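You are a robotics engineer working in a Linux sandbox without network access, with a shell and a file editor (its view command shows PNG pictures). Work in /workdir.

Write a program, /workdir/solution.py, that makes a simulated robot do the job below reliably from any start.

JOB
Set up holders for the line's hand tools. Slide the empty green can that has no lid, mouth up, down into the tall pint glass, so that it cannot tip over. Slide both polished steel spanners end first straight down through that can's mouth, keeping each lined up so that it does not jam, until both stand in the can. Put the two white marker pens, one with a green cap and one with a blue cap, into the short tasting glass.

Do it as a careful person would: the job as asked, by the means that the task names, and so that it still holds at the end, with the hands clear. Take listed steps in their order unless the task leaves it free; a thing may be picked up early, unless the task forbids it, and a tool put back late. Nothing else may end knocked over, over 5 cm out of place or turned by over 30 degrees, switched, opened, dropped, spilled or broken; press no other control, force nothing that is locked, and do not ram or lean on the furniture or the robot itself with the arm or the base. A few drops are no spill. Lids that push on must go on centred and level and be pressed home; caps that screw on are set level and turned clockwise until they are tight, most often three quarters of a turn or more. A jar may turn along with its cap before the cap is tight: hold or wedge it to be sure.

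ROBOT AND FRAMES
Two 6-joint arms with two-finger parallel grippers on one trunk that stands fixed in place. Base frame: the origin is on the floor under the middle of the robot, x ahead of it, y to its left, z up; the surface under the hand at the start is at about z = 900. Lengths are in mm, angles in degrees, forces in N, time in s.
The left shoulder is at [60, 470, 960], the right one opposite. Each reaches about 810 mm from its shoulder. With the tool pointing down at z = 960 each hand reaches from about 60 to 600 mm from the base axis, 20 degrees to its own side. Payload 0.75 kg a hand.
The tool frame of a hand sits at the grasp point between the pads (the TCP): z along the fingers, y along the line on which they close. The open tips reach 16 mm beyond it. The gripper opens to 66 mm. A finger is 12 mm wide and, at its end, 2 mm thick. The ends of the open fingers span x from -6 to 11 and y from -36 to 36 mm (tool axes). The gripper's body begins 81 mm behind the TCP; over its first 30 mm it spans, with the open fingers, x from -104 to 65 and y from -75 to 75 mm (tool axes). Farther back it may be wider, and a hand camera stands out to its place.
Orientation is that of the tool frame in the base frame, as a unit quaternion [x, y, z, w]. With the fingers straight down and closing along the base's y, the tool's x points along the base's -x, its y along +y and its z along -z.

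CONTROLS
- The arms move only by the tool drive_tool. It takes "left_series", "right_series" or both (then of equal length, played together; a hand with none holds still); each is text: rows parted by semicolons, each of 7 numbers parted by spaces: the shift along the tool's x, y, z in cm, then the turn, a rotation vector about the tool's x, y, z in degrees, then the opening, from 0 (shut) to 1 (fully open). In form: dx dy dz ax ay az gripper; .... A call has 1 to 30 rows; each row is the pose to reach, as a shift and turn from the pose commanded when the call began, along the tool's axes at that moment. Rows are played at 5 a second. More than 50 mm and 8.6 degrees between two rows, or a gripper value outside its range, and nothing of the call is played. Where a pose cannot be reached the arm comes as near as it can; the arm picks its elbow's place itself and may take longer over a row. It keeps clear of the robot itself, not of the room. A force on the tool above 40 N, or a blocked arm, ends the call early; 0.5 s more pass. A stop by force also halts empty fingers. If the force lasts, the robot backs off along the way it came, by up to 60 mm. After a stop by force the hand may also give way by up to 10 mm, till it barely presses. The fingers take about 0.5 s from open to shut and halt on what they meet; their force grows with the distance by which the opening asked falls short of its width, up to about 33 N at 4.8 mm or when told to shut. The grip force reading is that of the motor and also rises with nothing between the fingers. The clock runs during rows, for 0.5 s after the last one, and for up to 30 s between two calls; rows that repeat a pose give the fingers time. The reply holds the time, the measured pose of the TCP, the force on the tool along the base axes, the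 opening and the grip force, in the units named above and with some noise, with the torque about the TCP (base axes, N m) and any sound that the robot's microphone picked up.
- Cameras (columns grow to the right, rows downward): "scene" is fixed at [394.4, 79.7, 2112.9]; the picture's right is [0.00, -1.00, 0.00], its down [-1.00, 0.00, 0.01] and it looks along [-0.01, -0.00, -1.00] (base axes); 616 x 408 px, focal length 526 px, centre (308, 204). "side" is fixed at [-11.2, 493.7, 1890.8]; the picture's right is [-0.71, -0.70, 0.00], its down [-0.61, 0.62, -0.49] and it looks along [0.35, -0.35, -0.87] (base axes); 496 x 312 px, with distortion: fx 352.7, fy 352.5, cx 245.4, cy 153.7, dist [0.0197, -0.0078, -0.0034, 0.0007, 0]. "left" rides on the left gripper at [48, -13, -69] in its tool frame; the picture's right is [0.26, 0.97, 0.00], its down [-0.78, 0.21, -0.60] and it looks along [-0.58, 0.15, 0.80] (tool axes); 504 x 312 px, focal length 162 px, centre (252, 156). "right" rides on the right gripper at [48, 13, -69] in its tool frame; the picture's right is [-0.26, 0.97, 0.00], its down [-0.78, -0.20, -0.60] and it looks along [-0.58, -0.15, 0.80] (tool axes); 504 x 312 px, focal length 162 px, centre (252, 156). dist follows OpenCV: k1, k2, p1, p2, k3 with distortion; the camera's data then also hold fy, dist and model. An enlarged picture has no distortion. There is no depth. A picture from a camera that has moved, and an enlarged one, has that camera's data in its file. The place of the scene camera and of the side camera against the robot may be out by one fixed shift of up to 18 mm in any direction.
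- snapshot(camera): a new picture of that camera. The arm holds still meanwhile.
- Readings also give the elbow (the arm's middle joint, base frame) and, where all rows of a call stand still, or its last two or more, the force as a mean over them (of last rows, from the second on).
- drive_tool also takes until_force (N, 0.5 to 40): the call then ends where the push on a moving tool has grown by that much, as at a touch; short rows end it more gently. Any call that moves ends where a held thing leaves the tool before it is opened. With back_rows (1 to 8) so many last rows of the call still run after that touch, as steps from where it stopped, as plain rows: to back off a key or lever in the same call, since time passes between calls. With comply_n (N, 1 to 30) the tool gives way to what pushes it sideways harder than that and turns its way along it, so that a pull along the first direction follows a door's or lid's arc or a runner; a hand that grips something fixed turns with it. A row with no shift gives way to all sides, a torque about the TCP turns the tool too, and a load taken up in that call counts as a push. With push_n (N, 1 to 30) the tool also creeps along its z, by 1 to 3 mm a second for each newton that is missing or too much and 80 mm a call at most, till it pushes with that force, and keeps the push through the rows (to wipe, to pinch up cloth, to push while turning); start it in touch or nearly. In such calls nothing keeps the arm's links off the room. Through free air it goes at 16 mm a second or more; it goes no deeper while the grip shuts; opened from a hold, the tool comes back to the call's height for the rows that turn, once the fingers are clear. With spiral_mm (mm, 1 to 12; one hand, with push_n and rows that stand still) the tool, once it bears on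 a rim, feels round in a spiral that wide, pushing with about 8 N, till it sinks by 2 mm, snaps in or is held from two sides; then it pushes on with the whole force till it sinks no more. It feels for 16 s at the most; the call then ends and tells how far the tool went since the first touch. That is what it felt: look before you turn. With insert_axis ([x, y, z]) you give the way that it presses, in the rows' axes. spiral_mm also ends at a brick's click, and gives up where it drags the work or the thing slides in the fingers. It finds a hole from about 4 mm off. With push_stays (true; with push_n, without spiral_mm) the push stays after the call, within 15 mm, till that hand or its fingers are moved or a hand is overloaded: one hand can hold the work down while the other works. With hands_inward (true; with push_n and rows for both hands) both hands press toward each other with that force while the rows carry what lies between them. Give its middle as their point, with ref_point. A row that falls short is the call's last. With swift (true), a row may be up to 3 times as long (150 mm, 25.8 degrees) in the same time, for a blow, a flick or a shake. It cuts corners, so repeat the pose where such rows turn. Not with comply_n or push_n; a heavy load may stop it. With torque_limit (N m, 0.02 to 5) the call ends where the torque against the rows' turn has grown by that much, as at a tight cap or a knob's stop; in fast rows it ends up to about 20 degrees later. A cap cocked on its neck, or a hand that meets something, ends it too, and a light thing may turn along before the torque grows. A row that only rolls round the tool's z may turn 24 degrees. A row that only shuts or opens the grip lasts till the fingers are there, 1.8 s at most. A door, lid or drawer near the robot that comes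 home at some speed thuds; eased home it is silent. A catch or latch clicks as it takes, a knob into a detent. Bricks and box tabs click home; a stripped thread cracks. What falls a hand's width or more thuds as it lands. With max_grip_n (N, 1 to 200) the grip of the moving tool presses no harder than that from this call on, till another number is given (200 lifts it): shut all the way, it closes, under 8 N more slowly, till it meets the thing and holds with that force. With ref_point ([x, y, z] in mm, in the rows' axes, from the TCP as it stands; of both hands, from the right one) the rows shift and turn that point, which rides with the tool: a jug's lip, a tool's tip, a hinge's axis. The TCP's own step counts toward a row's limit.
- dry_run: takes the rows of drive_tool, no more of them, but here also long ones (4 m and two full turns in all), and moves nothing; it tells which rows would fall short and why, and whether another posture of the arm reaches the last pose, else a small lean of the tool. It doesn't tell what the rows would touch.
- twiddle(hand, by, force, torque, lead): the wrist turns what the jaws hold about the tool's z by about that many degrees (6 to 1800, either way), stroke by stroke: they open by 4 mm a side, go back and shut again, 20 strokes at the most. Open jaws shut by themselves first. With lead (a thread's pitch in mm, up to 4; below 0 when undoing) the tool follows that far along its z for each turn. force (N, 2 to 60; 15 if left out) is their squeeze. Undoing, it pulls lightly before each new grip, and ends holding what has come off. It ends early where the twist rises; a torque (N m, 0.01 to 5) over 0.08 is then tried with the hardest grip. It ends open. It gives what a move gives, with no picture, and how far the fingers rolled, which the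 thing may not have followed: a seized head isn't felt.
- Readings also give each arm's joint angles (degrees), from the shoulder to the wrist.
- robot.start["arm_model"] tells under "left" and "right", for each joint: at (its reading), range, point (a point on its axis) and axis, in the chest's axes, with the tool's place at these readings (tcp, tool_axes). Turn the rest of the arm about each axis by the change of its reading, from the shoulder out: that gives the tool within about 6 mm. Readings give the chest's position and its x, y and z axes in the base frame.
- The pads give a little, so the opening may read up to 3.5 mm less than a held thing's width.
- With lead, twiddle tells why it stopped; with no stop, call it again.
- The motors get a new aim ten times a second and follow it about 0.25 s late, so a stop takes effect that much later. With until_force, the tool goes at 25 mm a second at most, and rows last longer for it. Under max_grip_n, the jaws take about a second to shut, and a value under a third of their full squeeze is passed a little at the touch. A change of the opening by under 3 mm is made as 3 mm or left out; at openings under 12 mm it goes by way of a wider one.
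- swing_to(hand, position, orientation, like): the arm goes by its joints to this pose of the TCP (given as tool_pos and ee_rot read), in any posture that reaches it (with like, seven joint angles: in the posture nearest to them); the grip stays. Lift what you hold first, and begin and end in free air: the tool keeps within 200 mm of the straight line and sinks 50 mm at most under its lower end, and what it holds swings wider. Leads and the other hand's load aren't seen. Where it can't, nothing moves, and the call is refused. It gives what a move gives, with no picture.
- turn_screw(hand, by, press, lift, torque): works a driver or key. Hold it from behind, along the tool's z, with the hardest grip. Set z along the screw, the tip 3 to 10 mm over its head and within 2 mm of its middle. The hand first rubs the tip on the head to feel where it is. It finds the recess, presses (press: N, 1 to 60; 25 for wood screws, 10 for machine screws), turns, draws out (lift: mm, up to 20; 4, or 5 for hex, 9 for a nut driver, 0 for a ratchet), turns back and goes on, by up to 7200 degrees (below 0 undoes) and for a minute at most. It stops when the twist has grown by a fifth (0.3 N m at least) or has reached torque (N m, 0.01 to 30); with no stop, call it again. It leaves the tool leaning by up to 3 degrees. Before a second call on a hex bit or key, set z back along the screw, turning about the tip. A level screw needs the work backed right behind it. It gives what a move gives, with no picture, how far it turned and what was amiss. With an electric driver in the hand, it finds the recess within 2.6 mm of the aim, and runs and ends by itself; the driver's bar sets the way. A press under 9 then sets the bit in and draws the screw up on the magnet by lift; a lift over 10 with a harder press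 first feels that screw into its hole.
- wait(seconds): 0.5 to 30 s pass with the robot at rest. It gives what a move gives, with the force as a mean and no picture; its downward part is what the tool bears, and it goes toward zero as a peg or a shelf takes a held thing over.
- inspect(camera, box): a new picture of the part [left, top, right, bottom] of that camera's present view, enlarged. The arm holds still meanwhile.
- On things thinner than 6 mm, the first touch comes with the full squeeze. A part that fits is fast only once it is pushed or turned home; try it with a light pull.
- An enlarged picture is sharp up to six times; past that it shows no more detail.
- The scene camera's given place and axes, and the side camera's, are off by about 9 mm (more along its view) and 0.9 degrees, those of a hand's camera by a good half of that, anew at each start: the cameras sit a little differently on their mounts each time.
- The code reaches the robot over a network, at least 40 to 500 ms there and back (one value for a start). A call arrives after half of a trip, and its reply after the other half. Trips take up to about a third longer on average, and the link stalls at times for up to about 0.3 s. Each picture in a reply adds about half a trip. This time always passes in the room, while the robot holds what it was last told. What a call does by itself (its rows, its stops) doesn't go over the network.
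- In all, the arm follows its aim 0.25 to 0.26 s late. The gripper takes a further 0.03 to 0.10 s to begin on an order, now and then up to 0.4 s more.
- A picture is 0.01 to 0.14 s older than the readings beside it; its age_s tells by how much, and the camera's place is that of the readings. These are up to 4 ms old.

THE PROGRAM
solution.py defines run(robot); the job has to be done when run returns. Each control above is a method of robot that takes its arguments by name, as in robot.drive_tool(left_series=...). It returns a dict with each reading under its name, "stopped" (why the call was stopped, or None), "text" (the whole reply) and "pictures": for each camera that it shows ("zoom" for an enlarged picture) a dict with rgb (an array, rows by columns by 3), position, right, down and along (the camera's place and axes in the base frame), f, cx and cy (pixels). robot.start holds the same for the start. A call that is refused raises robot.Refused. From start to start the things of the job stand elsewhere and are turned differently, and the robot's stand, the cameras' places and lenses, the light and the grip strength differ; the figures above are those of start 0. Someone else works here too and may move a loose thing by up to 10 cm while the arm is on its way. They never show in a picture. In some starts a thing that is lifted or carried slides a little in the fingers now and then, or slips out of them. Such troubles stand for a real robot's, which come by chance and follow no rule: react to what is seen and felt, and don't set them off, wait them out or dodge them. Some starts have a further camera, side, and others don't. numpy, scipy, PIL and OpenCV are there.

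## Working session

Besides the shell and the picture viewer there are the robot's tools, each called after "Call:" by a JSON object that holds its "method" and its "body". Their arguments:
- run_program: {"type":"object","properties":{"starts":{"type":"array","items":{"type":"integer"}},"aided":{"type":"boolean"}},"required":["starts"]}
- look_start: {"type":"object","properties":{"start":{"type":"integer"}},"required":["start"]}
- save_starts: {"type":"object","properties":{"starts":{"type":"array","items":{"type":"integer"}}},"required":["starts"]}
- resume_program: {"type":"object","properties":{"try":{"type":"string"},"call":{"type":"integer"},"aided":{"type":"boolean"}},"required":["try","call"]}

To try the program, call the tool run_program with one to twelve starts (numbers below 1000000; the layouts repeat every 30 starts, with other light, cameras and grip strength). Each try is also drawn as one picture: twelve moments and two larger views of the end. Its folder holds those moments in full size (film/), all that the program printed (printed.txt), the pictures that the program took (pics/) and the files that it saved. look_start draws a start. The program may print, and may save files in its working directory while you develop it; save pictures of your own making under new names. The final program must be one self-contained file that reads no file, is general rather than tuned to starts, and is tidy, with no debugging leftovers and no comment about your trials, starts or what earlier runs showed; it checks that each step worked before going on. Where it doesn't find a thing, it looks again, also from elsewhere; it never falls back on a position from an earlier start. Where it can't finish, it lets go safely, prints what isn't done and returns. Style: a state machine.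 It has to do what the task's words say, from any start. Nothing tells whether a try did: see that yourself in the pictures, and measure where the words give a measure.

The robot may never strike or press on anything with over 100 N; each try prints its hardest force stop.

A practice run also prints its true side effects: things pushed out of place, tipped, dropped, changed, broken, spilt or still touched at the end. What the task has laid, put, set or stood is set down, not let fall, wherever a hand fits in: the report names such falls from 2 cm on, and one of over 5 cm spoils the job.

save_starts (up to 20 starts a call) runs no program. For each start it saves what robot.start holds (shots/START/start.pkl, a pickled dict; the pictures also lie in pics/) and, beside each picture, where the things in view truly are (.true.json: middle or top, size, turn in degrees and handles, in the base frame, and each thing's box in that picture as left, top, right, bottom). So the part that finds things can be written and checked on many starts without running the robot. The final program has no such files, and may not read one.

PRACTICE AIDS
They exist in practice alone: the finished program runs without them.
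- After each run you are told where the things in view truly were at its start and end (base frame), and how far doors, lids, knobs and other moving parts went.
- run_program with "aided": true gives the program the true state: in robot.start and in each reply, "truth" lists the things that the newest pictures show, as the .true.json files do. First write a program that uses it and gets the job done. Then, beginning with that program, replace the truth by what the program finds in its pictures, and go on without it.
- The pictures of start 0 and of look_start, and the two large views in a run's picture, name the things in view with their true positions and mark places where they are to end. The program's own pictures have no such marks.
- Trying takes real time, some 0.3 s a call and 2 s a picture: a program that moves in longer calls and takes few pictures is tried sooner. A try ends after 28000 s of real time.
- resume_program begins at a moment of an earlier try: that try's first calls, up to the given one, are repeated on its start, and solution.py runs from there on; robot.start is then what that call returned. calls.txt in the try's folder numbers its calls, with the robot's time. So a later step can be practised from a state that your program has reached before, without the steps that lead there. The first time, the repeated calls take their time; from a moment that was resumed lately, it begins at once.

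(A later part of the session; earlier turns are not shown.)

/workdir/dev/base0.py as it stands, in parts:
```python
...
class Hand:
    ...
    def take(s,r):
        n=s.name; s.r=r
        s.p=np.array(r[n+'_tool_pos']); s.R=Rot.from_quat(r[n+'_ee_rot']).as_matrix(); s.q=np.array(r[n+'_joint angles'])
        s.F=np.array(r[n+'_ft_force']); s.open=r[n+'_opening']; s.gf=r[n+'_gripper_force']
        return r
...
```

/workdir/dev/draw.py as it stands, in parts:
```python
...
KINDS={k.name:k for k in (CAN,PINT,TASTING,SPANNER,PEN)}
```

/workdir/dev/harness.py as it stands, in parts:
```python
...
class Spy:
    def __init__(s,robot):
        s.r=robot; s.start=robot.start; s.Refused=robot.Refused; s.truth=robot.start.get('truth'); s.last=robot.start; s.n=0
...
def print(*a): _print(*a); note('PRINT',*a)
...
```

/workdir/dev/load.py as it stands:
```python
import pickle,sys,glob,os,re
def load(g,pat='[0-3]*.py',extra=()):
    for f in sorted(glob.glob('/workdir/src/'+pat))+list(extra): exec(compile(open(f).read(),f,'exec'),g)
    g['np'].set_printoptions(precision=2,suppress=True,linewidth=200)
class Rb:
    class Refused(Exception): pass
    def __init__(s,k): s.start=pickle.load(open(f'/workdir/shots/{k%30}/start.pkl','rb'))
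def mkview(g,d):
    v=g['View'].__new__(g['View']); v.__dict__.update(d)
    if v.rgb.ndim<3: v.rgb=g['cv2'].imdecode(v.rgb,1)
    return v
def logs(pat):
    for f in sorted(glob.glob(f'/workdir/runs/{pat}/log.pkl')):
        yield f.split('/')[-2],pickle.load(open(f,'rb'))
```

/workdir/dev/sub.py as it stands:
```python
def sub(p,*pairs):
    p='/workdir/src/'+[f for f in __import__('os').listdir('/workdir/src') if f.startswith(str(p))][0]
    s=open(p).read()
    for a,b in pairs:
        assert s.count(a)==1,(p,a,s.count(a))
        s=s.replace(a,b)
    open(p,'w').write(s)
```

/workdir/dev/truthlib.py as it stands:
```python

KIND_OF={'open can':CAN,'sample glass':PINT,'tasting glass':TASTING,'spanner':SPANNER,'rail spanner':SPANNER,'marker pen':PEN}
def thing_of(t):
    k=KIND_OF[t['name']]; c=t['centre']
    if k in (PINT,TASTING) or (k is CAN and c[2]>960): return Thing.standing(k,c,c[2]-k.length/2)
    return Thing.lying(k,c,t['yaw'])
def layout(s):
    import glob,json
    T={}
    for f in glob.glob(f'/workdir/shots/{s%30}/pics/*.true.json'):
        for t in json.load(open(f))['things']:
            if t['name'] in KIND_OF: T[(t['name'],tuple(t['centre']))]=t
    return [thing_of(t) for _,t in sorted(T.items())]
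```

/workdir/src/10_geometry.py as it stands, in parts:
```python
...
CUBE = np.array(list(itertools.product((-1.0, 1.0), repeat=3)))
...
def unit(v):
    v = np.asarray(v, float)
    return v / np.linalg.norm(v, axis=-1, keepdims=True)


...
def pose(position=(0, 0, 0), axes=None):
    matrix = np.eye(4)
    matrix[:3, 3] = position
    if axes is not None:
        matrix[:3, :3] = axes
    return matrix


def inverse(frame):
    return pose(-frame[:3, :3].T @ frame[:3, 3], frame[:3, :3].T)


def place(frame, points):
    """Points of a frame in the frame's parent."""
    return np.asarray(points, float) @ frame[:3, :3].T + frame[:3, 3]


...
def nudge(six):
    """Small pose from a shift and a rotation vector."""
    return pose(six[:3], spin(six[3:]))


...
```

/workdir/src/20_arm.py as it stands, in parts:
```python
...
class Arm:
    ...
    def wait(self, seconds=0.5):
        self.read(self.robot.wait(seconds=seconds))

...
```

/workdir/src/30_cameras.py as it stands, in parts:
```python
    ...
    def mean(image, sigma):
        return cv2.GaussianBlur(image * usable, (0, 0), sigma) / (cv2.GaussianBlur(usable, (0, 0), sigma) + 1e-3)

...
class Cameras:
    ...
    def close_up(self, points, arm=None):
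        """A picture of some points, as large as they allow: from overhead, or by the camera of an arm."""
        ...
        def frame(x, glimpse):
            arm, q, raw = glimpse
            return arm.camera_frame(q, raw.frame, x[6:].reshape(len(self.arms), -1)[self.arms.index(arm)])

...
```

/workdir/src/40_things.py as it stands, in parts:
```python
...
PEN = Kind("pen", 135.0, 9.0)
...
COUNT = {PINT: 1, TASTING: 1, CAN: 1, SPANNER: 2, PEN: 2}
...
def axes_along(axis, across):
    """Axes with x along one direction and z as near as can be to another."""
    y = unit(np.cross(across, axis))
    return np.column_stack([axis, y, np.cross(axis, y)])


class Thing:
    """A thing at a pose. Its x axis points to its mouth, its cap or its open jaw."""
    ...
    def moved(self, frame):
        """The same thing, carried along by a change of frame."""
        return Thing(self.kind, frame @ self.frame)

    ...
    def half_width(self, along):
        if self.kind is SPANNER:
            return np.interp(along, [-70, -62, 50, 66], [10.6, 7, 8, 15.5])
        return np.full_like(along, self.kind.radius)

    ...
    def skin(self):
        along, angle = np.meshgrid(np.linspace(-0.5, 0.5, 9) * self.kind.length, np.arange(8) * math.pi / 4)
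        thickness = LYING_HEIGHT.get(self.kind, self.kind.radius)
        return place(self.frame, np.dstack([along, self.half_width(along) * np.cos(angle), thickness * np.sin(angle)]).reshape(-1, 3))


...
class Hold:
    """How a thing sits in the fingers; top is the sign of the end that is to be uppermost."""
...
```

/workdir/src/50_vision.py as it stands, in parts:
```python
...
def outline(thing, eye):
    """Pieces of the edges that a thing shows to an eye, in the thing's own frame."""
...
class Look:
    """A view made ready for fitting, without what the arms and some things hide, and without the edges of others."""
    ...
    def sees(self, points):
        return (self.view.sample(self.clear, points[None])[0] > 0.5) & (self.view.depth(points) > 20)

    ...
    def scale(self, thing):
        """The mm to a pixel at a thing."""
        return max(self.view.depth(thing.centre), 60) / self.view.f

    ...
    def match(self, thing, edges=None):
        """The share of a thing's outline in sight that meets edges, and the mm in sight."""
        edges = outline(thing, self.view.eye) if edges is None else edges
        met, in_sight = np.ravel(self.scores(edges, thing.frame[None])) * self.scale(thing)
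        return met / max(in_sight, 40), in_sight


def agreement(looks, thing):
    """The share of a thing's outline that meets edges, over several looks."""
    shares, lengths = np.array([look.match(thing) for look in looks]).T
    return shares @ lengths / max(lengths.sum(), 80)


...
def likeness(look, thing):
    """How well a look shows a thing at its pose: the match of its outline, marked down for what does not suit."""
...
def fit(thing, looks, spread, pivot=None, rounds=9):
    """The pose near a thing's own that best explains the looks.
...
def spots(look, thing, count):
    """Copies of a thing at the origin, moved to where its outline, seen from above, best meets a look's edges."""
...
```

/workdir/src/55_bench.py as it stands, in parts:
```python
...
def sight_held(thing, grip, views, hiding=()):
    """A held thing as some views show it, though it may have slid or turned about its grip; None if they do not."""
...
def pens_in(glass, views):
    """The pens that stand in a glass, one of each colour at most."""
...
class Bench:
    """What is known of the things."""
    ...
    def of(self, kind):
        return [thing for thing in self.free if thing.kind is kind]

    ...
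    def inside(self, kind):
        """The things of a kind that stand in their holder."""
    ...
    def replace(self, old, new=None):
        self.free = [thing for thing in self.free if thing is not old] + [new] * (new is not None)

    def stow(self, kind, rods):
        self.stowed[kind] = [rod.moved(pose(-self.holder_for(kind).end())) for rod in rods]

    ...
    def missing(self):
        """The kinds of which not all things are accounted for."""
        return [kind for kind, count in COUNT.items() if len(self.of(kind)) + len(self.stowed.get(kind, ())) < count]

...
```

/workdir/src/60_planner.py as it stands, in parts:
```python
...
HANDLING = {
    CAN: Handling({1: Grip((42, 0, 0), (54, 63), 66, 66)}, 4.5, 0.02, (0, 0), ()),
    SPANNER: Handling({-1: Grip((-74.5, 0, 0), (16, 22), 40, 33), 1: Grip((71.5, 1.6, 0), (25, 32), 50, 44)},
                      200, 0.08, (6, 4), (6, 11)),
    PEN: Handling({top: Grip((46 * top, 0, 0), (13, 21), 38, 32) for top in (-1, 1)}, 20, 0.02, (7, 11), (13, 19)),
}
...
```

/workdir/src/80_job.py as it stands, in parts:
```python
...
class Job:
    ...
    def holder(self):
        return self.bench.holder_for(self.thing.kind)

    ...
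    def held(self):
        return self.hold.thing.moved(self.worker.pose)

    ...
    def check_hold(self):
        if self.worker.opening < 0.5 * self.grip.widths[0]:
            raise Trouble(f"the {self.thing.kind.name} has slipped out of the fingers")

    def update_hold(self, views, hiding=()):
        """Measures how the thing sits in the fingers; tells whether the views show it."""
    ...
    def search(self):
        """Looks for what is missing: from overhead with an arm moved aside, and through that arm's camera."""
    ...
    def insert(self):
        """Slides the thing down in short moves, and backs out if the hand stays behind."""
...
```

```bash
cd /workdir; cat src/80_job.py; cat dev/harness.py; cat dev/build.sh dev/heldtest.py; cat /tmp/s.py
```

```text
# ------------------------------------------------------------------ the job

State = enum.Enum("State", "CALIBRATE SURVEY SEARCH CHOOSE APPROACH GRASP CARRY ALIGN INSERT RELEASE VERIFY "
                           "RECOVER SET_DOWN FINISH DONE")
MOST_ATTEMPTS = 8       # picks for the things of one kind
MOST_RETRIES = 5        # new goes at its holder with a thing in hand


class Job:
    """The state machine: each state is the method of its name, and returns the next state."""

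    def __init__(self, robot):
        self.arms = [Arm(robot, name) for name in ("left", "right")]
        self.cameras = Cameras(robot, self.arms)
        self.bench = Bench()
        self.planner = Planner(self.arms, self.bench)
        self.worker, self.watcher = self.arms
        self.thing = self.pick = self.put = None    # the thing being moved, as it lay, and the plans for it
        self.hold = None                            # None while the hand is empty
        self.way_out = []                           # poses by which the worker gets back into free air
        self.lookouts = []                          # headings from which the watcher has looked at this thing
        self.attempts = collections.Counter()
        self.retries = self.setbacks = 0
        self.calibrated, self.given_up = False, []

    def step(self, state):
        try:
            return getattr(self, state.name.lower())()
        except (Trouble, self.cameras.robot.Refused) as trouble:
            print(f"{state.name.lower()}: {trouble}")
            self.setbacks += 1
            return State.RECOVER if self.setbacks < 6 else State.FINISH

    # helpers

    @property
    def handling(self):
        return HANDLING[self.thing.kind]

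    @property
    def grip(self):
        return self.handling.grips[self.pick.hold.top]

    @property
    def holder(self):
        return self.bench.holder_for(self.thing.kind)

    @property
    def held(self):
        return self.hold.thing.moved(self.worker.pose)

    def other(self, arm):
        return self.arms[1 - self.arms.index(arm)]

    def travel(self, arm, goal):
        """Takes an arm to a posture, clear of the things and of the other arm."""
        other = self.other(arm)
        hold = self.hold if arm is self.worker else None
        if np.abs(goal - arm.goal).max() > 0.01:
            avoid = arm_points(other, other.q, riders(None if hold else self.hold))
            arm.swing(self.planner.route(arm, goal, hold, avoid), 0.7 if hold else 1.0)
            arm.rest()

    def go_home(self):
        for arm in sorted(self.arms, key=lambda arm: arm is self.worker):
            self.travel(arm, arm.home)

    def leave(self):
        """Takes the worker along its way out."""
        while self.way_out:
            self.worker.glide(self.way_out.pop(0), step=8)

    def let_go(self, width):
        self.hold, self.worker.load = None, 0.0
        self.worker.set_grip(width)
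        if self.worker.opening < width - 6:
            raise Trouble("the fingers did not open")

    def check_hold(self):
        if self.worker.opening < 0.5 * self.grip.widths[0]:
            raise Trouble(f"the {self.thing.kind.name} has slipped out of the fingers")

    def update_hold(self, views, hiding=()):
        """Measures how the thing sits in the fingers; tells whether the views show it."""
        self.worker.wait()
        self.check_hold()
        seen = sight_held(self.held, place(self.held.frame, self.grip.spot), views, hiding)
        if seen:
            self.hold = Hold(seen, self.worker.pose, self.hold.top)
        return seen is not None

    def plan_put(self, near=None):
        self.put = self.planner.put_for(self.worker, self.hold, self.holder, self.bench.inside(self.thing.kind), near)
        if self.put is None:
            raise Trouble(f"held like this, the {self.thing.kind.name} cannot be got into the {self.holder.kind.name}")

    def try_again(self, state, reason):
        print(f"{self.thing.kind.name}: {reason}")
        self.retries += 1
        self.leave()
        return state if self.retries <= MOST_RETRIES else State.SET_DOWN

    # states

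    def calibrate(self):
        """Both hands look at the bench from several postures, to learn where they truly are."""
        overview, glimpses = self.cameras.overview(), []
        for outward in (0, 8, -8):
            for arm in self.arms:
                for q in CALIBRATION_POSTURES + [outward, 0, 0, 0, 0, 0]:
                    arm.swing([q])
                    arm.rest()
                    glimpses.append(self.cameras.glimpse(arm))
                arm.swing([arm.home])
            good = [arm for arm, _, _ in self.cameras.calibrate(overview, glimpses)]
            if min(map(good.count, self.arms)) >= 5:
                self.calibrated = True
                return State.SURVEY
        print("the hands' cameras could not be matched with the overhead camera")
        return State.FINISH

    def survey(self):
        """With both arms at home, finds all things from overhead."""
        self.go_home()
        view = self.cameras.overview()
        self.bench.recheck(view)
        self.bench.search(view, self.bench.missing() + [SPANNER, PEN])
        self.bench.note_clutter(view)
        return State.CHOOSE if self.bench.missing() == self.given_up or not self.bench.missing() else State.SEARCH

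    def search(self):
        """Looks for what is missing: from overhead with an arm moved aside, and through that arm's camera."""
        for arm in self.arms:
            for q in SEARCH_POSTURES:
                for camera in (arm, None):
                    if self.bench.missing():
                        self.travel(arm, q)
                        self.bench.search(self.cameras.overview(camera), self.bench.missing())
            self.travel(arm, arm.home)
        self.given_up = self.bench.missing()
        return State.CHOOSE

    def choose(self):
        """Takes the next thing in the job's order, and plans its transfer."""
        for kind in HOLDER_FOR:
            holder = self.bench.holder_for(kind)
            if holder is None or self.attempts[kind] >= MOST_ATTEMPTS or (kind is SPANNER and not self.bench.inside(CAN)):
                continue
            self.planner.blocked_lanes = []
            plans = [(*self.planner.transfer(thing, holder, self.bench.inside(kind)), thing) for thing in self.bench.waiting(kind)]
            self.pick, _, self.thing = min(plans, key=lambda plan: plan[1], default=(None, None, None))
            if self.pick:
                self.worker, self.watcher = self.pick.arm, self.other(self.pick.arm)
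                self.attempts[kind] += 1
                self.retries = self.setbacks = 0
                self.put, self.lookouts = None, []
                return State.APPROACH
        return State.FINISH

    def approach(self):
        """Brings the open fingers round the thing, checking its place before each move."""
        arm, kind = self.worker, self.thing.kind
        self.travel(arm, self.pick.hover)
        arm.grip = self.pick.width / 66
        for station, step, within in ((1, 12, 1.2), (2, 4, 2.8 if kind is SPANNER else 1.2)):
            span = np.vstack([self.thing.skin() + 12 * corner for corner in CUBE])
            for camera in (None, arm) if kind is CAN else (arm, None):
                seen = sight(self.thing, [self.cameras.close_up(span, camera)], 6)
                if seen:
                    break
            else:
                raise Trouble(f"the {kind.name} is no longer where it was")
            self.pick = self.pick.moved(seen.frame @ inverse(self.thing.frame))
            self.bench.replace(self.thing, seen)
            self.thing = seen
            arm.glide(self.pick.way[station - 1], step=4)
            self.way_out = self.pick.way[station - 1::-1]
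            arm.glide(self.pick.way[station], step=step)
            arm.settle(within, TIP, 5 if station == 1 else 2)
        return State.GRASP

    def grasp(self):
        """Shuts the fingers, lifts the thing, and looks how it sits in them."""
        arm, kind = self.worker, self.thing.kind
        arm.set_grip(0, self.handling.force)
        if not self.grip.widths[0] < arm.opening < self.grip.widths[1]:
            self.planner.failed_grips[kind, self.pick.hold.top] += 1
            raise Trouble(f"the fingers shut to {arm.opening:.0f} mm, which is no good grip on the {kind.name}")
        self.hold = Hold(self.pick.hold.thing.moved(self.pick.way[-1]), arm.pose, self.pick.hold.top)
        arm.load = self.handling.mass
        self.bench.replace(self.thing)
        self.way_out = [self.pick.lift]
        self.leave()
        span = np.vstack([self.held.skin() + 20 * corner for corner in CUBE])
        self.update_hold([self.cameras.close_up(span, camera) for camera in (arm, None)])
        return State.CARRY

    def carry(self):
        """Takes the thing upright over its holder, and the other hand to where it sees both."""
        self.travel(self.watcher, self.watcher.home)
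        self.plan_put()
        self.travel(self.worker, self.put.above)
        self.check_hold()
        avoid = np.vstack([arm_points(self.worker, q, riders(self.hold)) for q in self.put.path])
        lookout = self.planner.lookout(self.watcher, self.holder.end() + 55 * UP, self.put.yaw, avoid, self.lookouts)
        if lookout is not None:
            self.travel(self.watcher, lookout)
            self.lookouts.append(bearing(self.holder.end() - self.watcher.eye_frame[:3, 3]))
        return State.ALIGN

    def align(self):
        """Measures thing and holder together and corrects, first well above the mouth and then just over it."""
        arm, kind, station = self.worker, self.thing.kind, 0
        for _ in range(7):
            span = np.vstack([self.holder.end() - 20 * UP + 48 * CUBE, self.held.top + 25 * CUBE])
            views = [self.cameras.close_up(span, camera) for camera in (self.watcher, None)]
            if not self.update_hold(views):
                return self.try_again(State.CARRY, "it is not seen in the fingers")
            holder = sight(self.holder, views, 5, [self.held, *self.bench.inside(kind)])
            if holder is None:
                self.find_holder()
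                return self.try_again(State.CARRY, "its holder is not where it was")
            self.bench.replace(self.holder, holder)
            self.plan_put(arm.q)
            if np.abs(self.put.above - arm.q).max() > 30:
                return self.try_again(State.CARRY, "it takes another posture")
            wanted = self.hold.thing.moved(self.put.way[station])
            if np.linalg.norm((wanted.foot - self.held.foot) * [1, 1, 0.3]) < 3 and angle_between(wanted.axis, self.held.axis) < 3:
                if station == 1:
                    return State.INSERT
                station = 1
            if wanted.foot[2] > self.held.foot[2] + 6:
                arm.glide(shifted(arm.pose, (wanted.foot - self.held.foot) * UP), step=6)
            arm.glide(self.put.way[station], step=6)
            self.way_out = self.put.way[:1]
            arm.settle(1.5, self.hold.foot)
        return self.try_again(State.CARRY, "it does not come into line")

    def find_holder(self):
        """Looks for the holder round where it was."""
        holder = self.holder
        around = holder.centre + [150, 150, 80] * CUBE
        self.bench.replace(holder)
        for camera in (None, self.watcher):
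            self.bench.search(self.cameras.close_up(around, camera), [holder.kind])
            if self.holder:
                return
        self.bench.replace(None, holder)
        raise Trouble(f"the {holder.kind.name} is not to be seen")

    def insert(self):
        """Slides the thing down in short moves, and backs out if the hand stays behind."""
        arm, way = self.worker, self.put.way
        floor = self.hold.thing.moved(way[-1]).foot[2]
        for begin, end, stride in ((way[1], way[2], 9), (way[2], way[3], 14)):
            count = math.ceil(np.linalg.norm(end[:3, 3] - begin[:3, 3]) / stride)
            for i in range(count):
                arm.glide(blend(begin, end, (i + 1) / count), step=4)
                self.check_hold()
                if arm.miss(self.hold.foot)[2] < -9:
                    if self.held.foot[2] - floor < 15:
                        arm.glide(shifted(arm.pose, -3 * UP))
                        return State.RELEASE
                    self.planner.blocked_lanes.append((self.hold.thing.moved(way[1]).foot - self.holder.end()) * [1, 1, 0])
                    self.way_out = way[2::-1] if begin is way[2] else way[1::-1]
                    return self.try_again(State.ALIGN, "it met something on its way down")
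        return State.RELEASE

    def release(self):
        """Opens the fingers and draws them back; from the can they first have to rise over its neck."""
        here, back = self.worker.pose, heading(self.put.yaw + 180)
        steps = [(0, 50), (45, 70)] if self.thing.kind is CAN else [(28, 8), (60, 45)]
        self.way_out = [shifted(here, away * back + up * UP) for away, up in steps]
        self.bench.put_in(self.hold.thing.moved(self.put.way[-1]))
        self.let_go(self.grip.after)
        self.leave()
        self.worker.grip = 1.0
        return State.VERIFY

    def verify(self):
        """With the worker out of the way, looks whether the thing stands in its holder."""
        kind = self.thing.kind
        *earlier, expected = self.bench.inside(kind)
        self.travel(self.worker, self.worker.home)
        views = [self.cameras.close_up(self.holder.end() + 60 * CUBE, camera) for camera in (None, self.watcher)]
        if kind is CAN:
            self.bench.replace(expected, sight(expected, views, 5))
        elif holder := sight(self.holder, views, 5):
            self.bench.replace(self.holder, holder)
            if kind is PEN:
                self.bench.stow(PEN, max(earlier, pens_in(holder, views), key=len))
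            else:
                spanner = spanner_in(holder, views[0])
                self.bench.stow(SPANNER, earlier + [spanner] if spanner else earlier)
        if len(self.bench.inside(kind)) <= len(earlier):
            print(f"{kind.name}: it is not seen in its holder")
        return State.SURVEY

    def recover(self):
        """Gets the worker back into free air. A thing that it still holds is to be put back."""
        for arm in self.arms:
            arm.wait()
            if arm.lost:
                arm.take_stock()
        if not self.calibrated:
            return State.CALIBRATE
        if self.hold and self.worker.opening > 0.5 * self.grip.widths[0]:
            self.leave()
            return State.SET_DOWN
        if self.hold and self.put and np.linalg.norm((self.held.foot - self.holder.end())[:2]) < self.holder.kind.bore:
            return State.RELEASE        # it has slipped out right over its holder
        if self.worker.grip == 0:
            self.let_go(self.pick.width)
        self.leave()
        self.worker.grip = 1.0
        return State.SURVEY

    def set_down(self):
        """Puts the thing back where it was taken from."""
        arm = self.worker
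        self.travel(self.watcher, self.watcher.home)
        down = self.thing.frame @ inverse(self.hold.thing.frame)
        down = shifted(down, max(0, TABLE - place(down, finger_points(arm.opening))[:, 2].min()) * UP)
        if arm.posture(down) is None or arm.posture(shifted(down, HOVER * UP)) is None:
            down = self.pick.way[-1]
        self.travel(arm, arm.posture(shifted(down, HOVER * UP)))
        self.way_out = [shifted(down, HOVER * UP)]
        arm.glide(down, step=6)
        self.way_out = [down @ inverse(self.pick.way[-1]) @ at for at in self.pick.way[1::-1]]
        self.let_go(self.pick.width)
        self.bench.replace(None, self.thing)
        self.leave()
        arm.grip = 1.0
        return State.SURVEY

    def finish(self):
        """Clears the hands, and tells what is not done."""
        for action in [self.set_down, self.go_home] if self.hold else [self.go_home]:
            try:
                action()
            except (Trouble, self.cameras.robot.Refused) as trouble:
                print(f"finish: {trouble}")
        undone = [f"{COUNT[kind] - len(self.bench.inside(kind))} {kind.name}(s) not in the {holder.name}"
                  for kind, holder in HOLDER_FOR.items() if len(self.bench.inside(kind)) < COUNT[kind]]
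        print("not done: " + "; ".join(undone) if undone else "done")
        return State.DONE


def run(robot):
    job, state = Job(robot), State.CALIBRATE
    while state is not State.DONE:
        state = job.step(state)


# ---- development harness
import pickle,time,traceback
np.set_printoptions(precision=1,suppress=True,linewidth=200)
SHOTS=[]; LOG=[]; MORE=dict(log=LOG); NOW=dict(state='')
class Spy:
    def __init__(s,robot):
        s.r=robot; s.start=robot.start; s.Refused=robot.Refused; s.truth=robot.start.get('truth'); s.last=robot.start; s.n=0
    def __getattr__(s,name):
        def call(**k):
            r=getattr(s.r,name)(**k); s.n+=1
            if r.get('truth'): s.truth=r['truth']
            if 'clock' in r: s.last=r
            if r.get('stopped'): note('STOP',name,r['stopped'])
            for line in r.get('text','').split('\n'):
                if 'sound' in line or 'heard' in line: note('SOUND',line[:120])
            return r
        return call
def note(*a): LOG.append(f"{NOW['robot'].n:4d} {NOW['robot'].last['clock']:6.1f} "+' '.join(str(x) for x in a))
def start_key(robot): return tuple(round(float(x),1) for x in robot.start['pictures']['scene']['position'])
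def shot_of(view):
    for i,s in enumerate(SHOTS):
        if s['id'] is view.rgb: return i
    d={k:v for k,v in view.__dict__.items()}; d['rgb']=cv2.imencode('.png',view.rgb)[1]
    SHOTS.append(dict(label=NOW['state'],view=d,id=view.rgb,truth=NOW['robot'].truth,n=NOW['robot'].n,drawn=[])); return len(SHOTS)-1
def true_near(thing):
    ts=[t for t in NOW['robot'].truth or [] if KIND_OF.get(t['name']) is thing.kind]
    t=min(ts,key=lambda t:np.linalg.norm(t['centre']-thing.centre),default=None)
    return '' if t is None else f"true-est {t['centre']-thing.centre} tilt {t.get('tilt')}"
CALLS=[]; MORE['calls']=CALLS
def watch(name,vi):
    f=globals()[name]
    def g(*a,**k):
        r=f(*a,**k); views=a[vi] if isinstance(a[vi],list) else [a[vi]]; ids=[shot_of(v) for v in views]
        res=[t for t in (r if isinstance(r,list) else [r]) if t is not None]
        pack=lambda t:(t.kind.name,t.frame)
        hiding=a[3] if len(a)>3 else ()
        for i in ids: SHOTS[i]['drawn']+= [pack(t) for t in res]
        CALLS.append(dict(name=name,ids=ids,thing=pack(a[0]) if isinstance(a[0],Thing) else None,res=[pack(t) for t in res],hiding=[pack(t) for t in hiding],arg=a[1] if name=='sight_held' else a[2] if name=='sight' else None,state=NOW['state']))
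        if NOW['state']!='SURVEY' or not res:
          note('  ',name,ids,*[f"{t.kind.name[:3]} m{[round(float(Look(v,hiding).match(t)[0]),2) for v in views]}"+(f" d{t.centre-a[0].centre} a{angle_between(t.axis,a[0].axis):.0f}" if name[:5]=='sight' else f" top{t.top-a[0].end()}" if name[-3:]=='_in' else '')+' '+true_near(t) for t in res] or ['NONE '+(a[0].kind.name if isinstance(a[0],Thing) else '')])
        return r
    globals()[name]=g
watch('sight',1); watch('sight_held',2); watch('pens_in',1); watch('spanner_in',1)
_search=Bench.search
def _s(self,view,kinds):
    _search(self,view,kinds); i=shot_of(view); SHOTS[i]['drawn']=[(t.kind.name,t.frame) for t in self.things]; L=Look(view)
    note('   search',i,[(t.kind.name[:3],round(float(likeness(L,t)),2)) for t in self.free],'missing',[k.name for k in self.missing()])
Bench.search=_s
_glide=Arm.glide
def _g(self,*a,**k):
    _glide(self,*a,**k)
    if NOW['state']=='INSERT': NOW.setdefault('lags',[]).append(round(float(self.miss(NOW['job'].hold.foot)[2])))
Arm.glide=_g
_print=print
def print(*a): _print(*a); note('PRINT',*a)
def run(robot):
    robot=NOW['robot']=Spy(robot); job=NOW['job']=Job(robot); state=State.CALIBRATE; MORE['truth0']=robot.truth; t0=time.time()
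    e=KNOWN_CAL.get(start_key(robot))
    if e:
        job.cameras.errors=np.array(e[0]); job.calibrated=True; state=State.SURVEY
        for a,x in zip(job.arms,e[1:]): a.errors=np.array(x)
    try:
        while state is not State.DONE:
            NOW['state']=state.name; old=state
            state=HOOK(job,state) if 'HOOK' in globals() else job.step(state)
            if old is State.CALIBRATE: MORE.update(err=[job.cameras.errors]+[a.errors for a in job.arms],key=start_key(robot))
            a=job.worker; x=''
            if old is State.CHOOSE and job.pick: x=f"{job.thing.kind.name} {a.name} top {job.pick.hold.top} pitch {180-angle_between(job.pick.hold.up,UP):.0f} cost {job.pick.cost:.1f}"
            if old in (State.APPROACH,State.GRASP): x=f"miss {a.miss(TIP)} op {a.opening}"
            if old is State.INSERT: x=f"lags {NOW.pop('lags',[])} op {a.opening} miss {a.miss()}"
            note(old.name,x)
    except Exception:
        _print(traceback.format_exc()[-900:]); note(traceback.format_exc())
    finally:
        MORE['truth1']=robot.truth; _print(f"clock {robot.last['clock']:.0f} real {time.time()-t0:.0f}")
        for s in SHOTS: s.pop('id')
        pickle.dump(dict(shots=SHOTS,**MORE),open('log.pkl','wb')); open('log.txt','w').write('\n'.join(LOG)+'\n')
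#!/bin/bash
# development build: program + logging harness (+ experiment hooks)
cd /workdir; cat src/*.py dev/cal.py dev/truthlib.py dev/harness.py "$@" > solution.py; python3 -m pyflakes solution.py 2>/dev/null; python3 -c "import solution"
import sys,time; sys.path.insert(0,'/workdir/dev')
from load import *
load(globals(),pat='[0-6]*.py',extra=['/workdir/dev/truthlib.py','/workdir/dev/draw.py'])
def gauge(d):
    s=d['shots'][0]; v=mkview(globals(),s['view']); v.screens=getattr(v,'screens',[]); L=Look(v)
    T=[thing_of(t) for t in (s.get('truth0') or d['truth0']) if t['name'] in KIND_OF]; A=[];B=[]
    for t in T:
        u=refit(t,[L],8,2); A.append(t.centre); B.append(u.centre)
    A,B=np.array(A),np.array(B)
    x=least_squares(lambda x:(place(pose([x[0],x[1],0],turn(UP,x[2])),A)-B)[:,:2].ravel(),np.zeros(3),loss='soft_l1').x
    return pose([x[0],x[1],0],turn(UP,x[2]))
def sets019():
    for n,d in logs('019*'):
        G=gauge(d); S=d['shots']
        for i,s in enumerate(S):
            if s['label'][4:]=='entry' and s['opening']>8:
                arms=arms_at(n,d,s); w=[a for a in arms if a.name==s['arm']][0]; o=arms[1-arms.index(w)]; C=Cameras.__new__(Cameras); C.arms=arms
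                kind=KINDS[s['kind']]; held=Thing(kind,s['tool']@s['hold']); h=Thing(HOLDER_FOR[kind],s['holder'])
                vs=[C.screened(mkview(globals(),x['view']),own,held.centre) for x,own in zip(S[i:i+3],(o,None,w))]
                t=min((t for t in S[i+2]['truth']+s['truth'] if KIND_OF.get(t['name']) is kind),key=lambda t:np.linalg.norm(t['centre']-held.centre))
                h=sight(h,vs[:2],8,[held]) or h
                yield f'{n[9:]}:{i} {kind.name[:3]}{s["top"]:+d}',held,s['tool'],s['top'],h,vs,place(G,t['centre'])
if __name__=='__main__':
    pickle.dump([(n,(t.kind.name,t.frame),tool,top,(h.kind.name,h.frame),[v.__dict__ for v in vs],c) for n,t,tool,top,h,vs,c in sets019()],open('/tmp/held019.pkl','wb'))
import sys; sys.path.insert(0,'/workdir/dev')
from heldtest import *
def evidence(looks,t,t0): return sum((l.match(t)[0]-0.12)*l.match(t)[1]/l.scale(t)*l.scale(t0) for l in looks)
def best_of(t,looks,close,far,pivot):
    near=fit(t,looks,close,pivot); slid=fit(t,looks,far,pivot,12); slid=fit(slid,looks,np.array(close)/2,slid.frame@inverse(t.frame)@pivot)
    return slid if evidence(looks,slid,t)>1.1*evidence(looks,near,t)+5 else near
def two(t,piv,own,looks):
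    a=best_of(t,[own],[2.5,1,1.5,1,4,1.5],[10,1.5,3,2,15,7],piv)
    piv=a.frame@inverse(t.frame)@piv
    return a,best_of(a,looks,[2,2,2.5,1,4,0.7],[2.5,2.5,4,1,15,1],piv)
rng=np.random.default_rng(1)
for n,(k,f),tool,top,(hk,hf),vs,c in pickle.load(open('/tmp/held019.pkl','rb')):
    t=Thing(KINDS[k],f); h=Thing(KINDS[hk],hf); vs=[mkview(globals(),v) for v in vs]
    looks=[Look(v,behind=[h]) for v in vs]
    grip=place(t.frame,HANDLING[t.kind].grips[top].spot); piv=pose(grip,axes_along(t.axis,tool[:3,2]))
    a,b=two(t,piv,looks[2],looks[:2]); R=piv[:3,:3]
    E=[]
    for i in range(6):
        M=piv@nudge(rng.uniform(-1,1,6)*[10,0,2,0,15,6])@inverse(piv)
        E.append(np.linalg.norm(two(t.moved(M),M@piv,looks[2],looks[:2])[1].foot-b.foot))
    print(n,'own',(a.centre-c)@R,round(looks[2].match(a)[0],2),'final',(b.centre-c)@R,np.array([l.match(b)[0] for l in looks[:2]]),np.round(E))
```

```bash
cd /workdir; cat > /tmp/s.py <<'EOF'
import sys; sys.path.insert(0,'/workdir/dev')
from heldtest import *
def evidence(looks,t,t0): return sum((l.match(t)[0]-0.12)*l.match(t)[1]/l.scale(t)*l.scale(t0) for l in looks)
def best_of(t,looks,close,far,pivot):
    near=fit(t,looks,close,pivot); slid=fit(t,looks,far,pivot,12); slid=fit(slid,looks,np.array(close)/2,slid.frame@inverse(t.frame)@pivot)
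    a,b=evidence(looks,near,t),evidence(looks,slid,t)
    return (slid if b>1.1*a+5 else near),a,b
rng=np.random.default_rng(1)
close,far=[3,2,2.5,1.5,5,1.5],[12,2,4,3,18,6]
for n,(k,f),tool,top,(hk,hf),vs,c in pickle.load(open('/tmp/held019.pkl','rb')):
    t=Thing(KINDS[k],f); h=Thing(KINDS[hk],hf); vs=[mkview(globals(),v) for v in vs]
    looks=[Look(v,behind=[h]) for v in vs]
    grip=place(t.frame,HANDLING[t.kind].grips[top].spot); piv=pose(grip,axes_along(t.axis,tool[:3,2]))
    t0=time.time(); b,ea,eb=best_of(t,looks,close,far,piv); R=piv[:3,:3]; dt=time.time()-t0
    E=[]
    for i in range(6):
        M=piv@nudge(rng.uniform(-1,1,6)*[10,0,2,0,15,6])@inverse(piv)
        E.append(np.linalg.norm(best_of(t.moved(M),looks,close,far,M@piv)[0].foot-b.foot))
    print(n,'nom',(t.centre-c)@R,'final',(b.centre-c)@R,np.array([l.match(b)[0] for l in looks])*10,round(ea),round(eb),np.round(E),round(dt,1))
EOF
python3 /tmp/s.py
```

```text
1:23 can+1 nom [-0.92 -2.66 -1.69] final [ 0.73 -2.06  0.39] [5.03 7.28 1.3 ] 515 517 [0. 0. 0. 0. 0. 0.] 0.6
1:37 spa-1 nom [-3.28  2.26 -0.14] final [0.04 0.98 0.32] [5.55 3.54 4.09] 251 250 [7. 3. 6. 8. 1. 8.] 0.3
1:51 spa-1 nom [-3.25  2.17 -0.08] final [-6.66  0.66  0.14] [3.7  4.62 2.69] 193 199 [8. 7. 8. 8. 0. 7.] 0.3
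1:65 pen-1 nom [ 4.2  -2.75  1.31] final [-0.98 -1.3   1.64] [6.29 4.46 5.86] 222 226 [0. 0. 0. 0. 0. 0.] 0.3
1:79 pen+1 nom [-2.11 -0.36  2.36] final [-3.95 -0.95  2.66] [4.78 2.72 4.97] 168 166 [1. 0. 0. 0. 0. 1.] 0.3
3:23 can+1 nom [-0.62  1.92 -6.22] final [-0.21 -0.08 -0.48] [3.46 5.71 4.08] 423 441 [0. 0. 0. 0. 0. 1.] 0.6
3:37 spa+1 nom [ 2.07  2.75 -7.63] final [-1.16  0.55 -0.02] [6.14 1.74 6.8 ] 288 294 [1. 1. 2. 0. 1. 1.] 0.3
3:65 pen-1 nom [-2.86 -1.77 -1.51] final [-1.62 -1.03  0.54] [6.18 5.74 5.57] 232 232 [0. 0. 1. 0. 0. 0.] 0.4
3:79 pen-1 nom [ 2.55 -1.41 -0.21] final [ 0.1  -0.55 -0.06] [6.11 4.18 4.32] 207 209 [0. 1. 1. 0. 0. 0.] 0.4
8:23 can+1 nom [-0.56 -2.4  -3.31] final [ 0.08 -0.61  1.04] [4.08 4.25 4.39] 430 438 [1. 0. 1. 0. 0. 0.] 0.6
8:37 spa-1 nom [ 0.07  0.54 -1.67] final [0.87 2.18 0.23] [6.   1.14 6.4 ] 268 273 [7. 1. 2. 5. 2. 0.] 0.3
8:51 spa-1 nom [ 3.3   2.07 -2.81] final [0.71 4.3  0.96] [3.7  4.12 2.92] 169 166 [0. 0. 0. 0. 0. 3.] 0.3
8:79 pen-1 nom [0.35 1.41 1.21] final [-0.78 -0.88  0.44] [6.46 5.58 4.05] 246 255 [1. 1. 0. 1. 1. 1.] 0.3
```

```bash
cd /workdir; cat > /tmp/s.py <<'EOF'
import sys; sys.path.insert(0,'/workdir/dev')
from heldtest import *
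def evidence(looks,t,t0): return sum((l.match(t)[0]-0.12)*l.match(t)[1]/l.scale(t)*l.scale(t0) for l in looks)
def best_of(t,looks,close,far,pivot,m=1.04):
    near=fit(t,looks,close,pivot); slid=fit(t,looks,far,pivot,14); slid=fit(slid,looks,np.array(close),slid.frame@inverse(t.frame)@pivot)
    a,b=evidence(looks,near,t),evidence(looks,slid,t)
    return (slid if b>m*a+3 else near),a,b
rng=np.random.default_rng(1)
close,far=[3,2,2.5,1.5,5,1.5],[12,2,4,3,18,6]
for n,(k,f),tool,top,(hk,hf),vs,c in pickle.load(open('/tmp/held019.pkl','rb')):
    if k!='spanner': continue
    t=Thing(KINDS[k],f); h=Thing(KINDS[hk],hf); vs=[mkview(globals(),v) for v in vs]
    looks=[Look(v,behind=[h]) for v in vs]
    grip=place(t.frame,HANDLING[t.kind].grips[top].spot); piv=pose(grip,axes_along(t.axis,tool[:3,2]))
    t0=time.time(); b,ea,eb=best_of(t,looks,close,far,piv); R=piv[:3,:3]; dt=time.time()-t0
    print(n,'nom',(t.centre-c)@R,'final',(b.centre-c)@R,np.array([l.match(b)[0] for l in looks])*10,round(ea),round(eb),round(dt,1))
    for i in range(6):
        x=rng.uniform(-1,1,6)*[10,0,2,0,15,6]
        M=piv@nudge(x)@inverse(piv)
        r,ea,eb=best_of(t.moved(M),looks,close,far,M@piv)
        print('    ',np.round(x),'->',(r.foot-b.foot)@R,round(ea),round(eb))
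EOF
python3 /tmp/s.py
```

```text
1:37 spa-1 nom [-3.28  2.26 -0.14] final [0.04 0.98 0.32] [5.55 3.54 4.09] 251 250 0.3
     [ 0.  0. -1.  0. -6. -1.] -> [ 0.   -0.62 -0.08] 253 251
     [ 7. -0.  0. -0.  8.  0.] -> [0.3  0.1  0.06] 246 247
     [ -3.   0.  -1.  -0. -11.  -1.] -> [0.2  0.52 0.09] 244 257
     [-6. -0.  1. -0. -0.  6.] -> [-6.88  4.73  0.73] 238 241
     [  9.   0.   0.  -0. -10.   6.] -> [0.21 3.81 0.98] 266 260
     [ 0. -0.  0.  0.  3.  5.] -> [-0.04  3.31  0.82] 254 251
1:51 spa-1 nom [-3.25  2.17 -0.08] final [-6.66  0.66  0.14] [3.7  4.62 2.69] 193 190 0.3
     [-9.  0. -0. -0.  4.  4.] -> [ 4.83  0.93 -0.02] 155 186
     [ 2. -0.  1.  0.  0.  3.] -> [7.86 2.02 0.33] 197 197
     [-7.  0.  1.  0. -9.  4.] -> [ 0.01  2.09 -0.61] 195 203
     [-6. -0.  1.  0. 11. -0.] -> [-0.18 -0.4   0.  ] 191 183
     [-5. -0.  1.  0. 10. -3.] -> [-0.14 -0.94 -0.16] 193 194
     [ -6.   0.   1.   0. -10.  -0.] -> [-0.15 -0.37  0.01] 203 204
3:37 spa+1 nom [ 2.07  2.75 -7.63] final [-1.16  0.55 -0.02] [6.14 1.74 6.8 ] 288 295 0.4
     [ 8. -0.  0. -0.  5.  5.] -> [-0.19 -0.34  0.12] 235 309
     [ 7.  0.  1. -0.  8. -3.] -> [-0.28 -0.7   0.25] 239 308
     [ 7. -0.  1. -0. -4. -2.] -> [-0.33 -0.86  0.25] 250 294
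     [ 4. -0. -0. -0. -7. -1.] -> [-0.14 -0.26  0.14] 219 283
     [-8.  0. -0.  0.  5. -1.] -> [ 0.02  0.29 -0.13] 286 297
     [ 7.  0.  1. -0.  1. -4.] -> [-0.32 -0.84  0.26] 216 300
8:37 spa-1 nom [ 0.07  0.54 -1.67] final [0.87 2.18 0.23] [6.   1.14 6.4 ] 268 271 0.3
     [10. -0. -1. -0. -7.  3.] -> [0.14 1.64 0.46] 256 289
     [ 4. -0. -0. -0.  5. -1.] -> [-0.    1.48  0.44] 259 257
     [ 2.  0.  1. -0. -2. -2.] -> [ 0.66 -1.36 -0.15] 264 278
     [-8. -0. -1. -0. -6.  1.] -> [0.1  1.64 0.49] 266 287
     [9. 0. 1. 0. 3. 5.] -> [1.03 2.35 0.7 ] 267 272
     [ 4.  0. -2. -0. -9. -4.] -> [0.18 1.54 0.47] 243 286
8:51 spa-1 nom [ 3.3   2.07 -2.81] final [0.71 4.3  0.96] [3.7  4.12 2.92] 169 167 0.3
     [ 0.  0. -1.  0.  1. -4.] -> [-0.13  0.34  0.06] 140 167
     [  9.  -0.  -1.   0. -11.   3.] -> [-0.09  0.42  0.07] 143 172
     [-6. -0. -1.  0. -3.  6.] -> [-0.07  0.49 -0.03] 127 167
     [ 3.  0.  0. -0. -3.  5.] -> [-0.01  0.49  0.21] 149 169
     [-6.  0.  1. -0.  4. -1.] -> [-0.16 -1.9  -0.59] 170 159
     [-2.  0. -2. -0. 14. -3.] -> [-0.11  0.1   0.02] 118 162
```

```bash
cd /workdir; cat dev/sub.py; cat dev/shots.py; cat dev/truthlib.py; cat dev/mkcal.py; cat dev/load.py; ls runs | tail -30; grep -c . dev/cal.py; cut -c1-100 dev/cal.py
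```

```text
def sub(p,*pairs):
    p='/workdir/src/'+[f for f in __import__('os').listdir('/workdir/src') if f.startswith(str(p))][0]
    s=open(p).read()
    for a,b in pairs:
        assert s.count(a)==1,(p,a,s.count(a))
        s=s.replace(a,b)
    open(p,'w').write(s)
import sys; sys.path.insert(0,'/workdir/dev')
from load import *
load(globals(),pat='[0-6]*.py',extra=['/workdir/dev/truthlib.py','/workdir/dev/draw.py'])
# shots.py RUNGLOB ids(comma) cols scale [raw]
(n,d),=logs(sys.argv[1]); ims=[]; ids=[int(x) for x in sys.argv[2].split(',')]
for i in ids:
    s=d['shots'][i]; v=mkview(globals(),s['view']); im=v.rgb
    if len(sys.argv)<6: im=tint(Look(v),draw(v,[Thing(KINDS[k],f) for k,f in s['drawn']]))
    f=616/im.shape[1] if im.shape[1]>700 and len(ids)>2 else 1
    ims.append(cv2.resize(im,None,fx=f,fy=f,interpolation=cv2.INTER_AREA))
show(ims,int(sys.argv[3]),[f"{i} {d['shots'][i]['label']}" for i in ids],float(sys.argv[4]))

KIND_OF={'open can':CAN,'sample glass':PINT,'tasting glass':TASTING,'spanner':SPANNER,'rail spanner':SPANNER,'marker pen':PEN}
def thing_of(t):
    k=KIND_OF[t['name']]; c=t['centre']
    if k in (PINT,TASTING) or (k is CAN and c[2]>960): return Thing.standing(k,c,c[2]-k.length/2)
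    return Thing.lying(k,c,t['yaw'])
def layout(s):
    import glob,json
    T={}
    for f in glob.glob(f'/workdir/shots/{s%30}/pics/*.true.json'):
        for t in json.load(open(f))['things']:
            if t['name'] in KIND_OF: T[(t['name'],tuple(t['centre']))]=t
    return [thing_of(t) for _,t in sorted(T.items())]
"""collects calibrations of earlier runs into dev/cal.py (dev only)"""
import pickle,glob,re,numpy as np
out={}
for f in sorted(glob.glob('/workdir/runs/*/log.pkl')):
    d=pickle.load(open(f,'rb'))
    if not isinstance(d,dict) or 'err' not in d: continue
    k=d.get('key')
    if k is None:
        s=int(re.search(r'start(\d+)',f).group(1))
        st=pickle.load(open(f'/workdir/shots/{s}/start.pkl','rb')); k=tuple(st['pictures']['scene']['position'])
    out[tuple(round(float(x),1) for x in k)]=[[round(float(x),4) for x in e] for e in d['err']]
open('/workdir/dev/cal.py','w').write('KNOWN_CAL='+repr(out)+'\n')
print(len(out))
import pickle,sys,glob,os,re
def load(g,pat='[0-3]*.py',extra=()):
    for f in sorted(glob.glob('/workdir/src/'+pat))+list(extra): exec(compile(open(f).read(),f,'exec'),g)
    g['np'].set_printoptions(precision=2,suppress=True,linewidth=200)
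class Rb:
    class Refused(Exception): pass
    def __init__(s,k): s.start=pickle.load(open(f'/workdir/shots/{k%30}/start.pkl','rb'))
def mkview(g,d):
    v=g['View'].__new__(g['View']); v.__dict__.update(d)
    if v.rgb.ndim<3: v.rgb=g['cv2'].imdecode(v.rgb,1)
    return v
def logs(pat):
    for f in sorted(glob.glob(f'/workdir/runs/{pat}/log.pkl')):
        yield f.split('/')[-2],pickle.load(open(f,'rb'))
003_start0
004_start0
005_start0
005_start1
005_start2
006_start0
006_start6
007_start0
008_start0
009_start0
010_start0
010_start8
011_start6
012_start6
013_start6
014_start6
015_start6
016_start6
017_start6
018_start0
018_start6
019_start1
019_start3
019_start8
020_start3
021_start3
022_start3
1
KNOWN_CAL={(394.4, 79.7, 2112.9): [[0.03, -2.8084, 16.3244, -0.0064, 1.3001, -0.3714], [-0.3577, 0.1
```

```bash
cd /workdir; cat > /tmp/e.py <<'EOF'
import sys; sys.path.insert(0,'/workdir/dev')
from sub import sub
sub(40,('''    def __init__(self, kind, frame):
        self.kind, self.frame = kind, frame
''','''    def __init__(self, kind, frame, colour=None):
        self.kind, self.frame, self.colour = kind, frame, colour
'''),('return Thing(self.kind, frame @ self.frame)','return Thing(self.kind, frame @ self.frame, self.colour)'))
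sub(55,('''def sight_held(thing, grip, views, hiding=()):
    """A held thing as some views show it, though it may have slid or turned about its grip; None if they do not."""
    looks = [Look(view, hiding) for view in views]
    pivot, close, far = pose(grip, thing.frame[:3, :3]), [4, 3, 3, 3, 6, 6], [14, 5, 6, 6, 20, 20]
    guesses = [fit(start, looks, close, pivot) for start in (thing, fit(thing, looks, far, pivot, 12))]
    seen = max(guesses, key=lambda guess: agreement(looks, guess) + 0.02 * (guess is guesses[0]))
    return seen if agreement(looks, seen) > 0.27 else None
''','''def sight_held(thing, grip, views, behind=()):
    """A held thing as some views show it, though it may have slid or turned; None if they do not show it.

    grip is the frame of the grip on it: x along the thing, y across the fingers."""
    looks = [Look(view, behind=behind) for view in views]
    close, far = [3, 2, 2.5, 1.5, 5, 1.5], [12, 2, 4, 3, 18, 6]

    def evidence(guess):
        return sum(look.evidence(guess, guess.frame[None])[0] * look.scale(thing) for look in looks)

    seated, slid = fit(thing, looks, close, grip), fit(thing, looks, far, grip, 14)
    slid = fit(slid, looks, close, slid.frame @ inverse(thing.frame) @ grip)
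    seen = slid if evidence(slid) > 1.07 * evidence(seated) + 4 else seated
    return seen if agreement(looks, seen) > 0.27 else None
'''),
('''best[colour] = met, pen''','''best[colour] = met, Thing(PEN, pen.frame, colour)'''),
('''        """The things of a kind that stand in their holder."""''','''        """The things of a kind that stand in their holder. A rod that turns up on the bench is not among them."""'''),
('''for thing in self.stowed[kind]]

    def contents''','''for thing in self.stowed[kind][:COUNT[kind] - len(self.of(kind))]]

    def contents'''),
('''    def put_in(self, thing):''','''    def take(self, thing):
        if thing.kind in self.stowed:
            self.stow(thing.kind, self.inside(thing.kind))
        self.replace(thing)

    def put_in(self, thing):'''),
('''"""Adds what a view shows of some kinds. A rod that turns up on the bench is not in its holder."""''','''"""Adds what a view shows of some kinds."""'''),
('''        for kind, stowed in self.stowed.items():
            del stowed[COUNT[kind] - len(self.of(kind)):]
''',''),
('''    found = []
    for spot in spots(look, model, count):
        fitted''','''    found = []
    for spot in filter(look.commands, spots(look, model, count)):
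        fitted'''),
)
sub(50,('''    def match(self, thing, edges=None):''','''    def evidence(self, thing, frames, blur=0.1):
        """For each of some poses of a thing: by how many pixels more of its outline meet edges than by chance."""
        met, in_sight = self.scores(outline(thing, self.view.eye), frames, blur)
        return met - 0.12 * in_sight

    def match(self, thing, edges=None):'''),
('''            met, in_sight = look.scores(outline(best, look.view.eye), poses, max(0.6 * step * reach, 0.6) / scale)
            score += (met - 0.12 * in_sight) * scale
''','''            score += look.evidence(best, poses, max(0.6 * step * reach, 0.6) / scale) * scale
'''),
('''    def scores(self, edges''','''    def commands(self, thing):
        """Whether most of a thing is in sight, from above and in enough detail to tell it from others."""
        return (self.sees(thing.skin()).mean() > 0.55 and self.scale(thing) < 1.1
                and unit(self.view.eye - thing.centre)[2] > 0.55)

    def scores(self, edges'''))
sub(80,('''        self.hold = None                            # None while the hand is empty
''','''        self.seat = self.hold = None                # the hold as it was made, and as last seen; None with an empty hand
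'''),
('''    def update_hold(self, views, hiding=()):
        """Measures how the thing sits in the fingers; tells whether the views show it."""
        self.worker.wait()
        self.check_hold()
        seen = sight_held(self.held, place(self.held.frame, self.grip.spot), views, hiding)
        if seen:
            self.hold = Hold(seen, self.worker.pose, self.hold.top)
        return seen is not None
''','''    def update_hold(self, views=()):
        """Measures how the thing sits in the fingers, by the worker's camera and some views; tells whether it can."""
        arm = self.worker
        views = [*views, self.cameras.close_up(self.held.around(20), arm)]
        arm.wait()
        self.check_hold()
        thing = self.seat.thing.moved(arm.pose)
        grip = pose(place(thing.frame, self.grip.spot), axes_along(thing.axis, arm.pose[:3, 2]))
        seen = sight_held(thing, grip, views, [self.holder])
        if seen:
            self.hold = Hold(seen, arm.pose, self.hold.top)
        return seen is not None
'''),
('''            span = np.vstack([self.thing.skin() + 12 * corner for corner in CUBE])
''',''),('self.cameras.close_up(span, camera)], 6)','self.cameras.close_up(self.thing.around(12), camera)], 6)'),
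('''        self.hold = Hold(self.pick.hold.thing.moved(self.pick.way[-1])''','''        self.seat = self.hold = Hold(self.pick.hold.thing.moved(self.pick.way[-1])'''),
('''        self.bench.replace(self.thing)
        self.way_out = [self.pick.lift]''','''        self.bench.take(self.thing)
        self.way_out = [self.pick.lift]'''),
('''        span = np.vstack([self.held.skin() + 20 * corner for corner in CUBE])
        self.update_hold([self.cameras.close_up(span, camera) for camera in (arm, None)])
''','''        self.update_hold([self.cameras.close_up(self.held.around(20))])
'''),
('''                self.bench.stow(PEN, max(earlier, pens_in(holder, views), key=len))
''','''                self.bench.stow(PEN, {pen.colour: pen for pen in earlier + pens_in(holder, views)}.values())
'''))
sub(40,('''        return place(self.frame, np.dstack([along, self.half_width(along) * np.cos(angle), thickness * np.sin(angle)]).reshape(-1, 3))
''','''        points = np.dstack([along, self.half_width(along) * np.cos(angle), thickness * np.sin(angle)])
        return place(self.frame, points.reshape(-1, 3))

    def around(self, margin):
        return np.vstack([self.skin() + margin * corner for corner in CUBE])
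'''))
EOF
python3 /tmp/e.py; sed -i 's/hiding=a\[3\] if len(a)>3 else ()/hiding=a[3] if len(a)>3 and name=="sight" else ()/' dev/harness.py
cat > dev/findtest.py <<'EOF'
import sys; sys.path.insert(0,'/workdir/dev')
from heldtest import *
for n,d in logs(sys.argv[1]):
    s=d['shots'][0]; v=mkview(globals(),s['view']); v.screens=getattr(v,'screens',[])
    if v.rgb.shape[1]<1500: continue
    b=Bench(); t0=time.time(); b.search(v,b.missing()); L=Look(v)
    T=[thing_of(t) for t in (s.get('truth0') or d['truth0']) if t['name'] in KIND_OF]
    print(n,round(time.time()-t0,1),[(t.kind.name[:3],round(float(likeness(L,t)),2),round(min(np.linalg.norm(t.centre-u.centre) for u in T if u.kind is t.kind))) for t in b.free],[k.name for k in b.missing()])
EOF
python3 dev/findtest.py '0[12]*'; ls runs/004*/ runs/005_start0
```

```text
runs/004_start0/:
calls.txt
film
film.png
pics
printed.txt
solution.py

runs/005_start0:
calls.txt
film
film.png
log.pkl
log2.pkl
pics
printed.txt
solution.pyTraceback (most recent call last):
  File "/workdir/dev/findtest.py", line 4, in <module>
    s=d['shots'][0]; v=mkview(globals(),s['view']); v.screens=getattr(v,'screens',[])
      ~~~~~~~~~~^^^
IndexError: list index out of range
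```

```bash
cd /workdir; sed -i "s/^    s=d\['shots'\]\[0\]; v=mk/    if not isinstance(d,dict) or not d.get('shots') or not d.get('truth0'): continue\n    s=d['shots'][0]; v=mk/" dev/findtest.py; python3 dev/findtest.py '0[12]*'; dev/build.sh
```

```text
021_start3 5.9 [('can', 0.46, 6), ('pin', 0.63, 6), ('tas', 0.76, 6), ('pen', 0.65, 5), ('pen', 0.54, 6), ('spa', 0.63, 9), ('spa', 0.5, 8)] []
022_start3 5.7 [('can', 0.46, 7), ('pin', 0.63, 6), ('tas', 0.76, 6), ('pen', 0.65, 5), ('pen', 0.54, 6), ('spa', 0.63, 9), ('spa', 0.5, 8)] []
```

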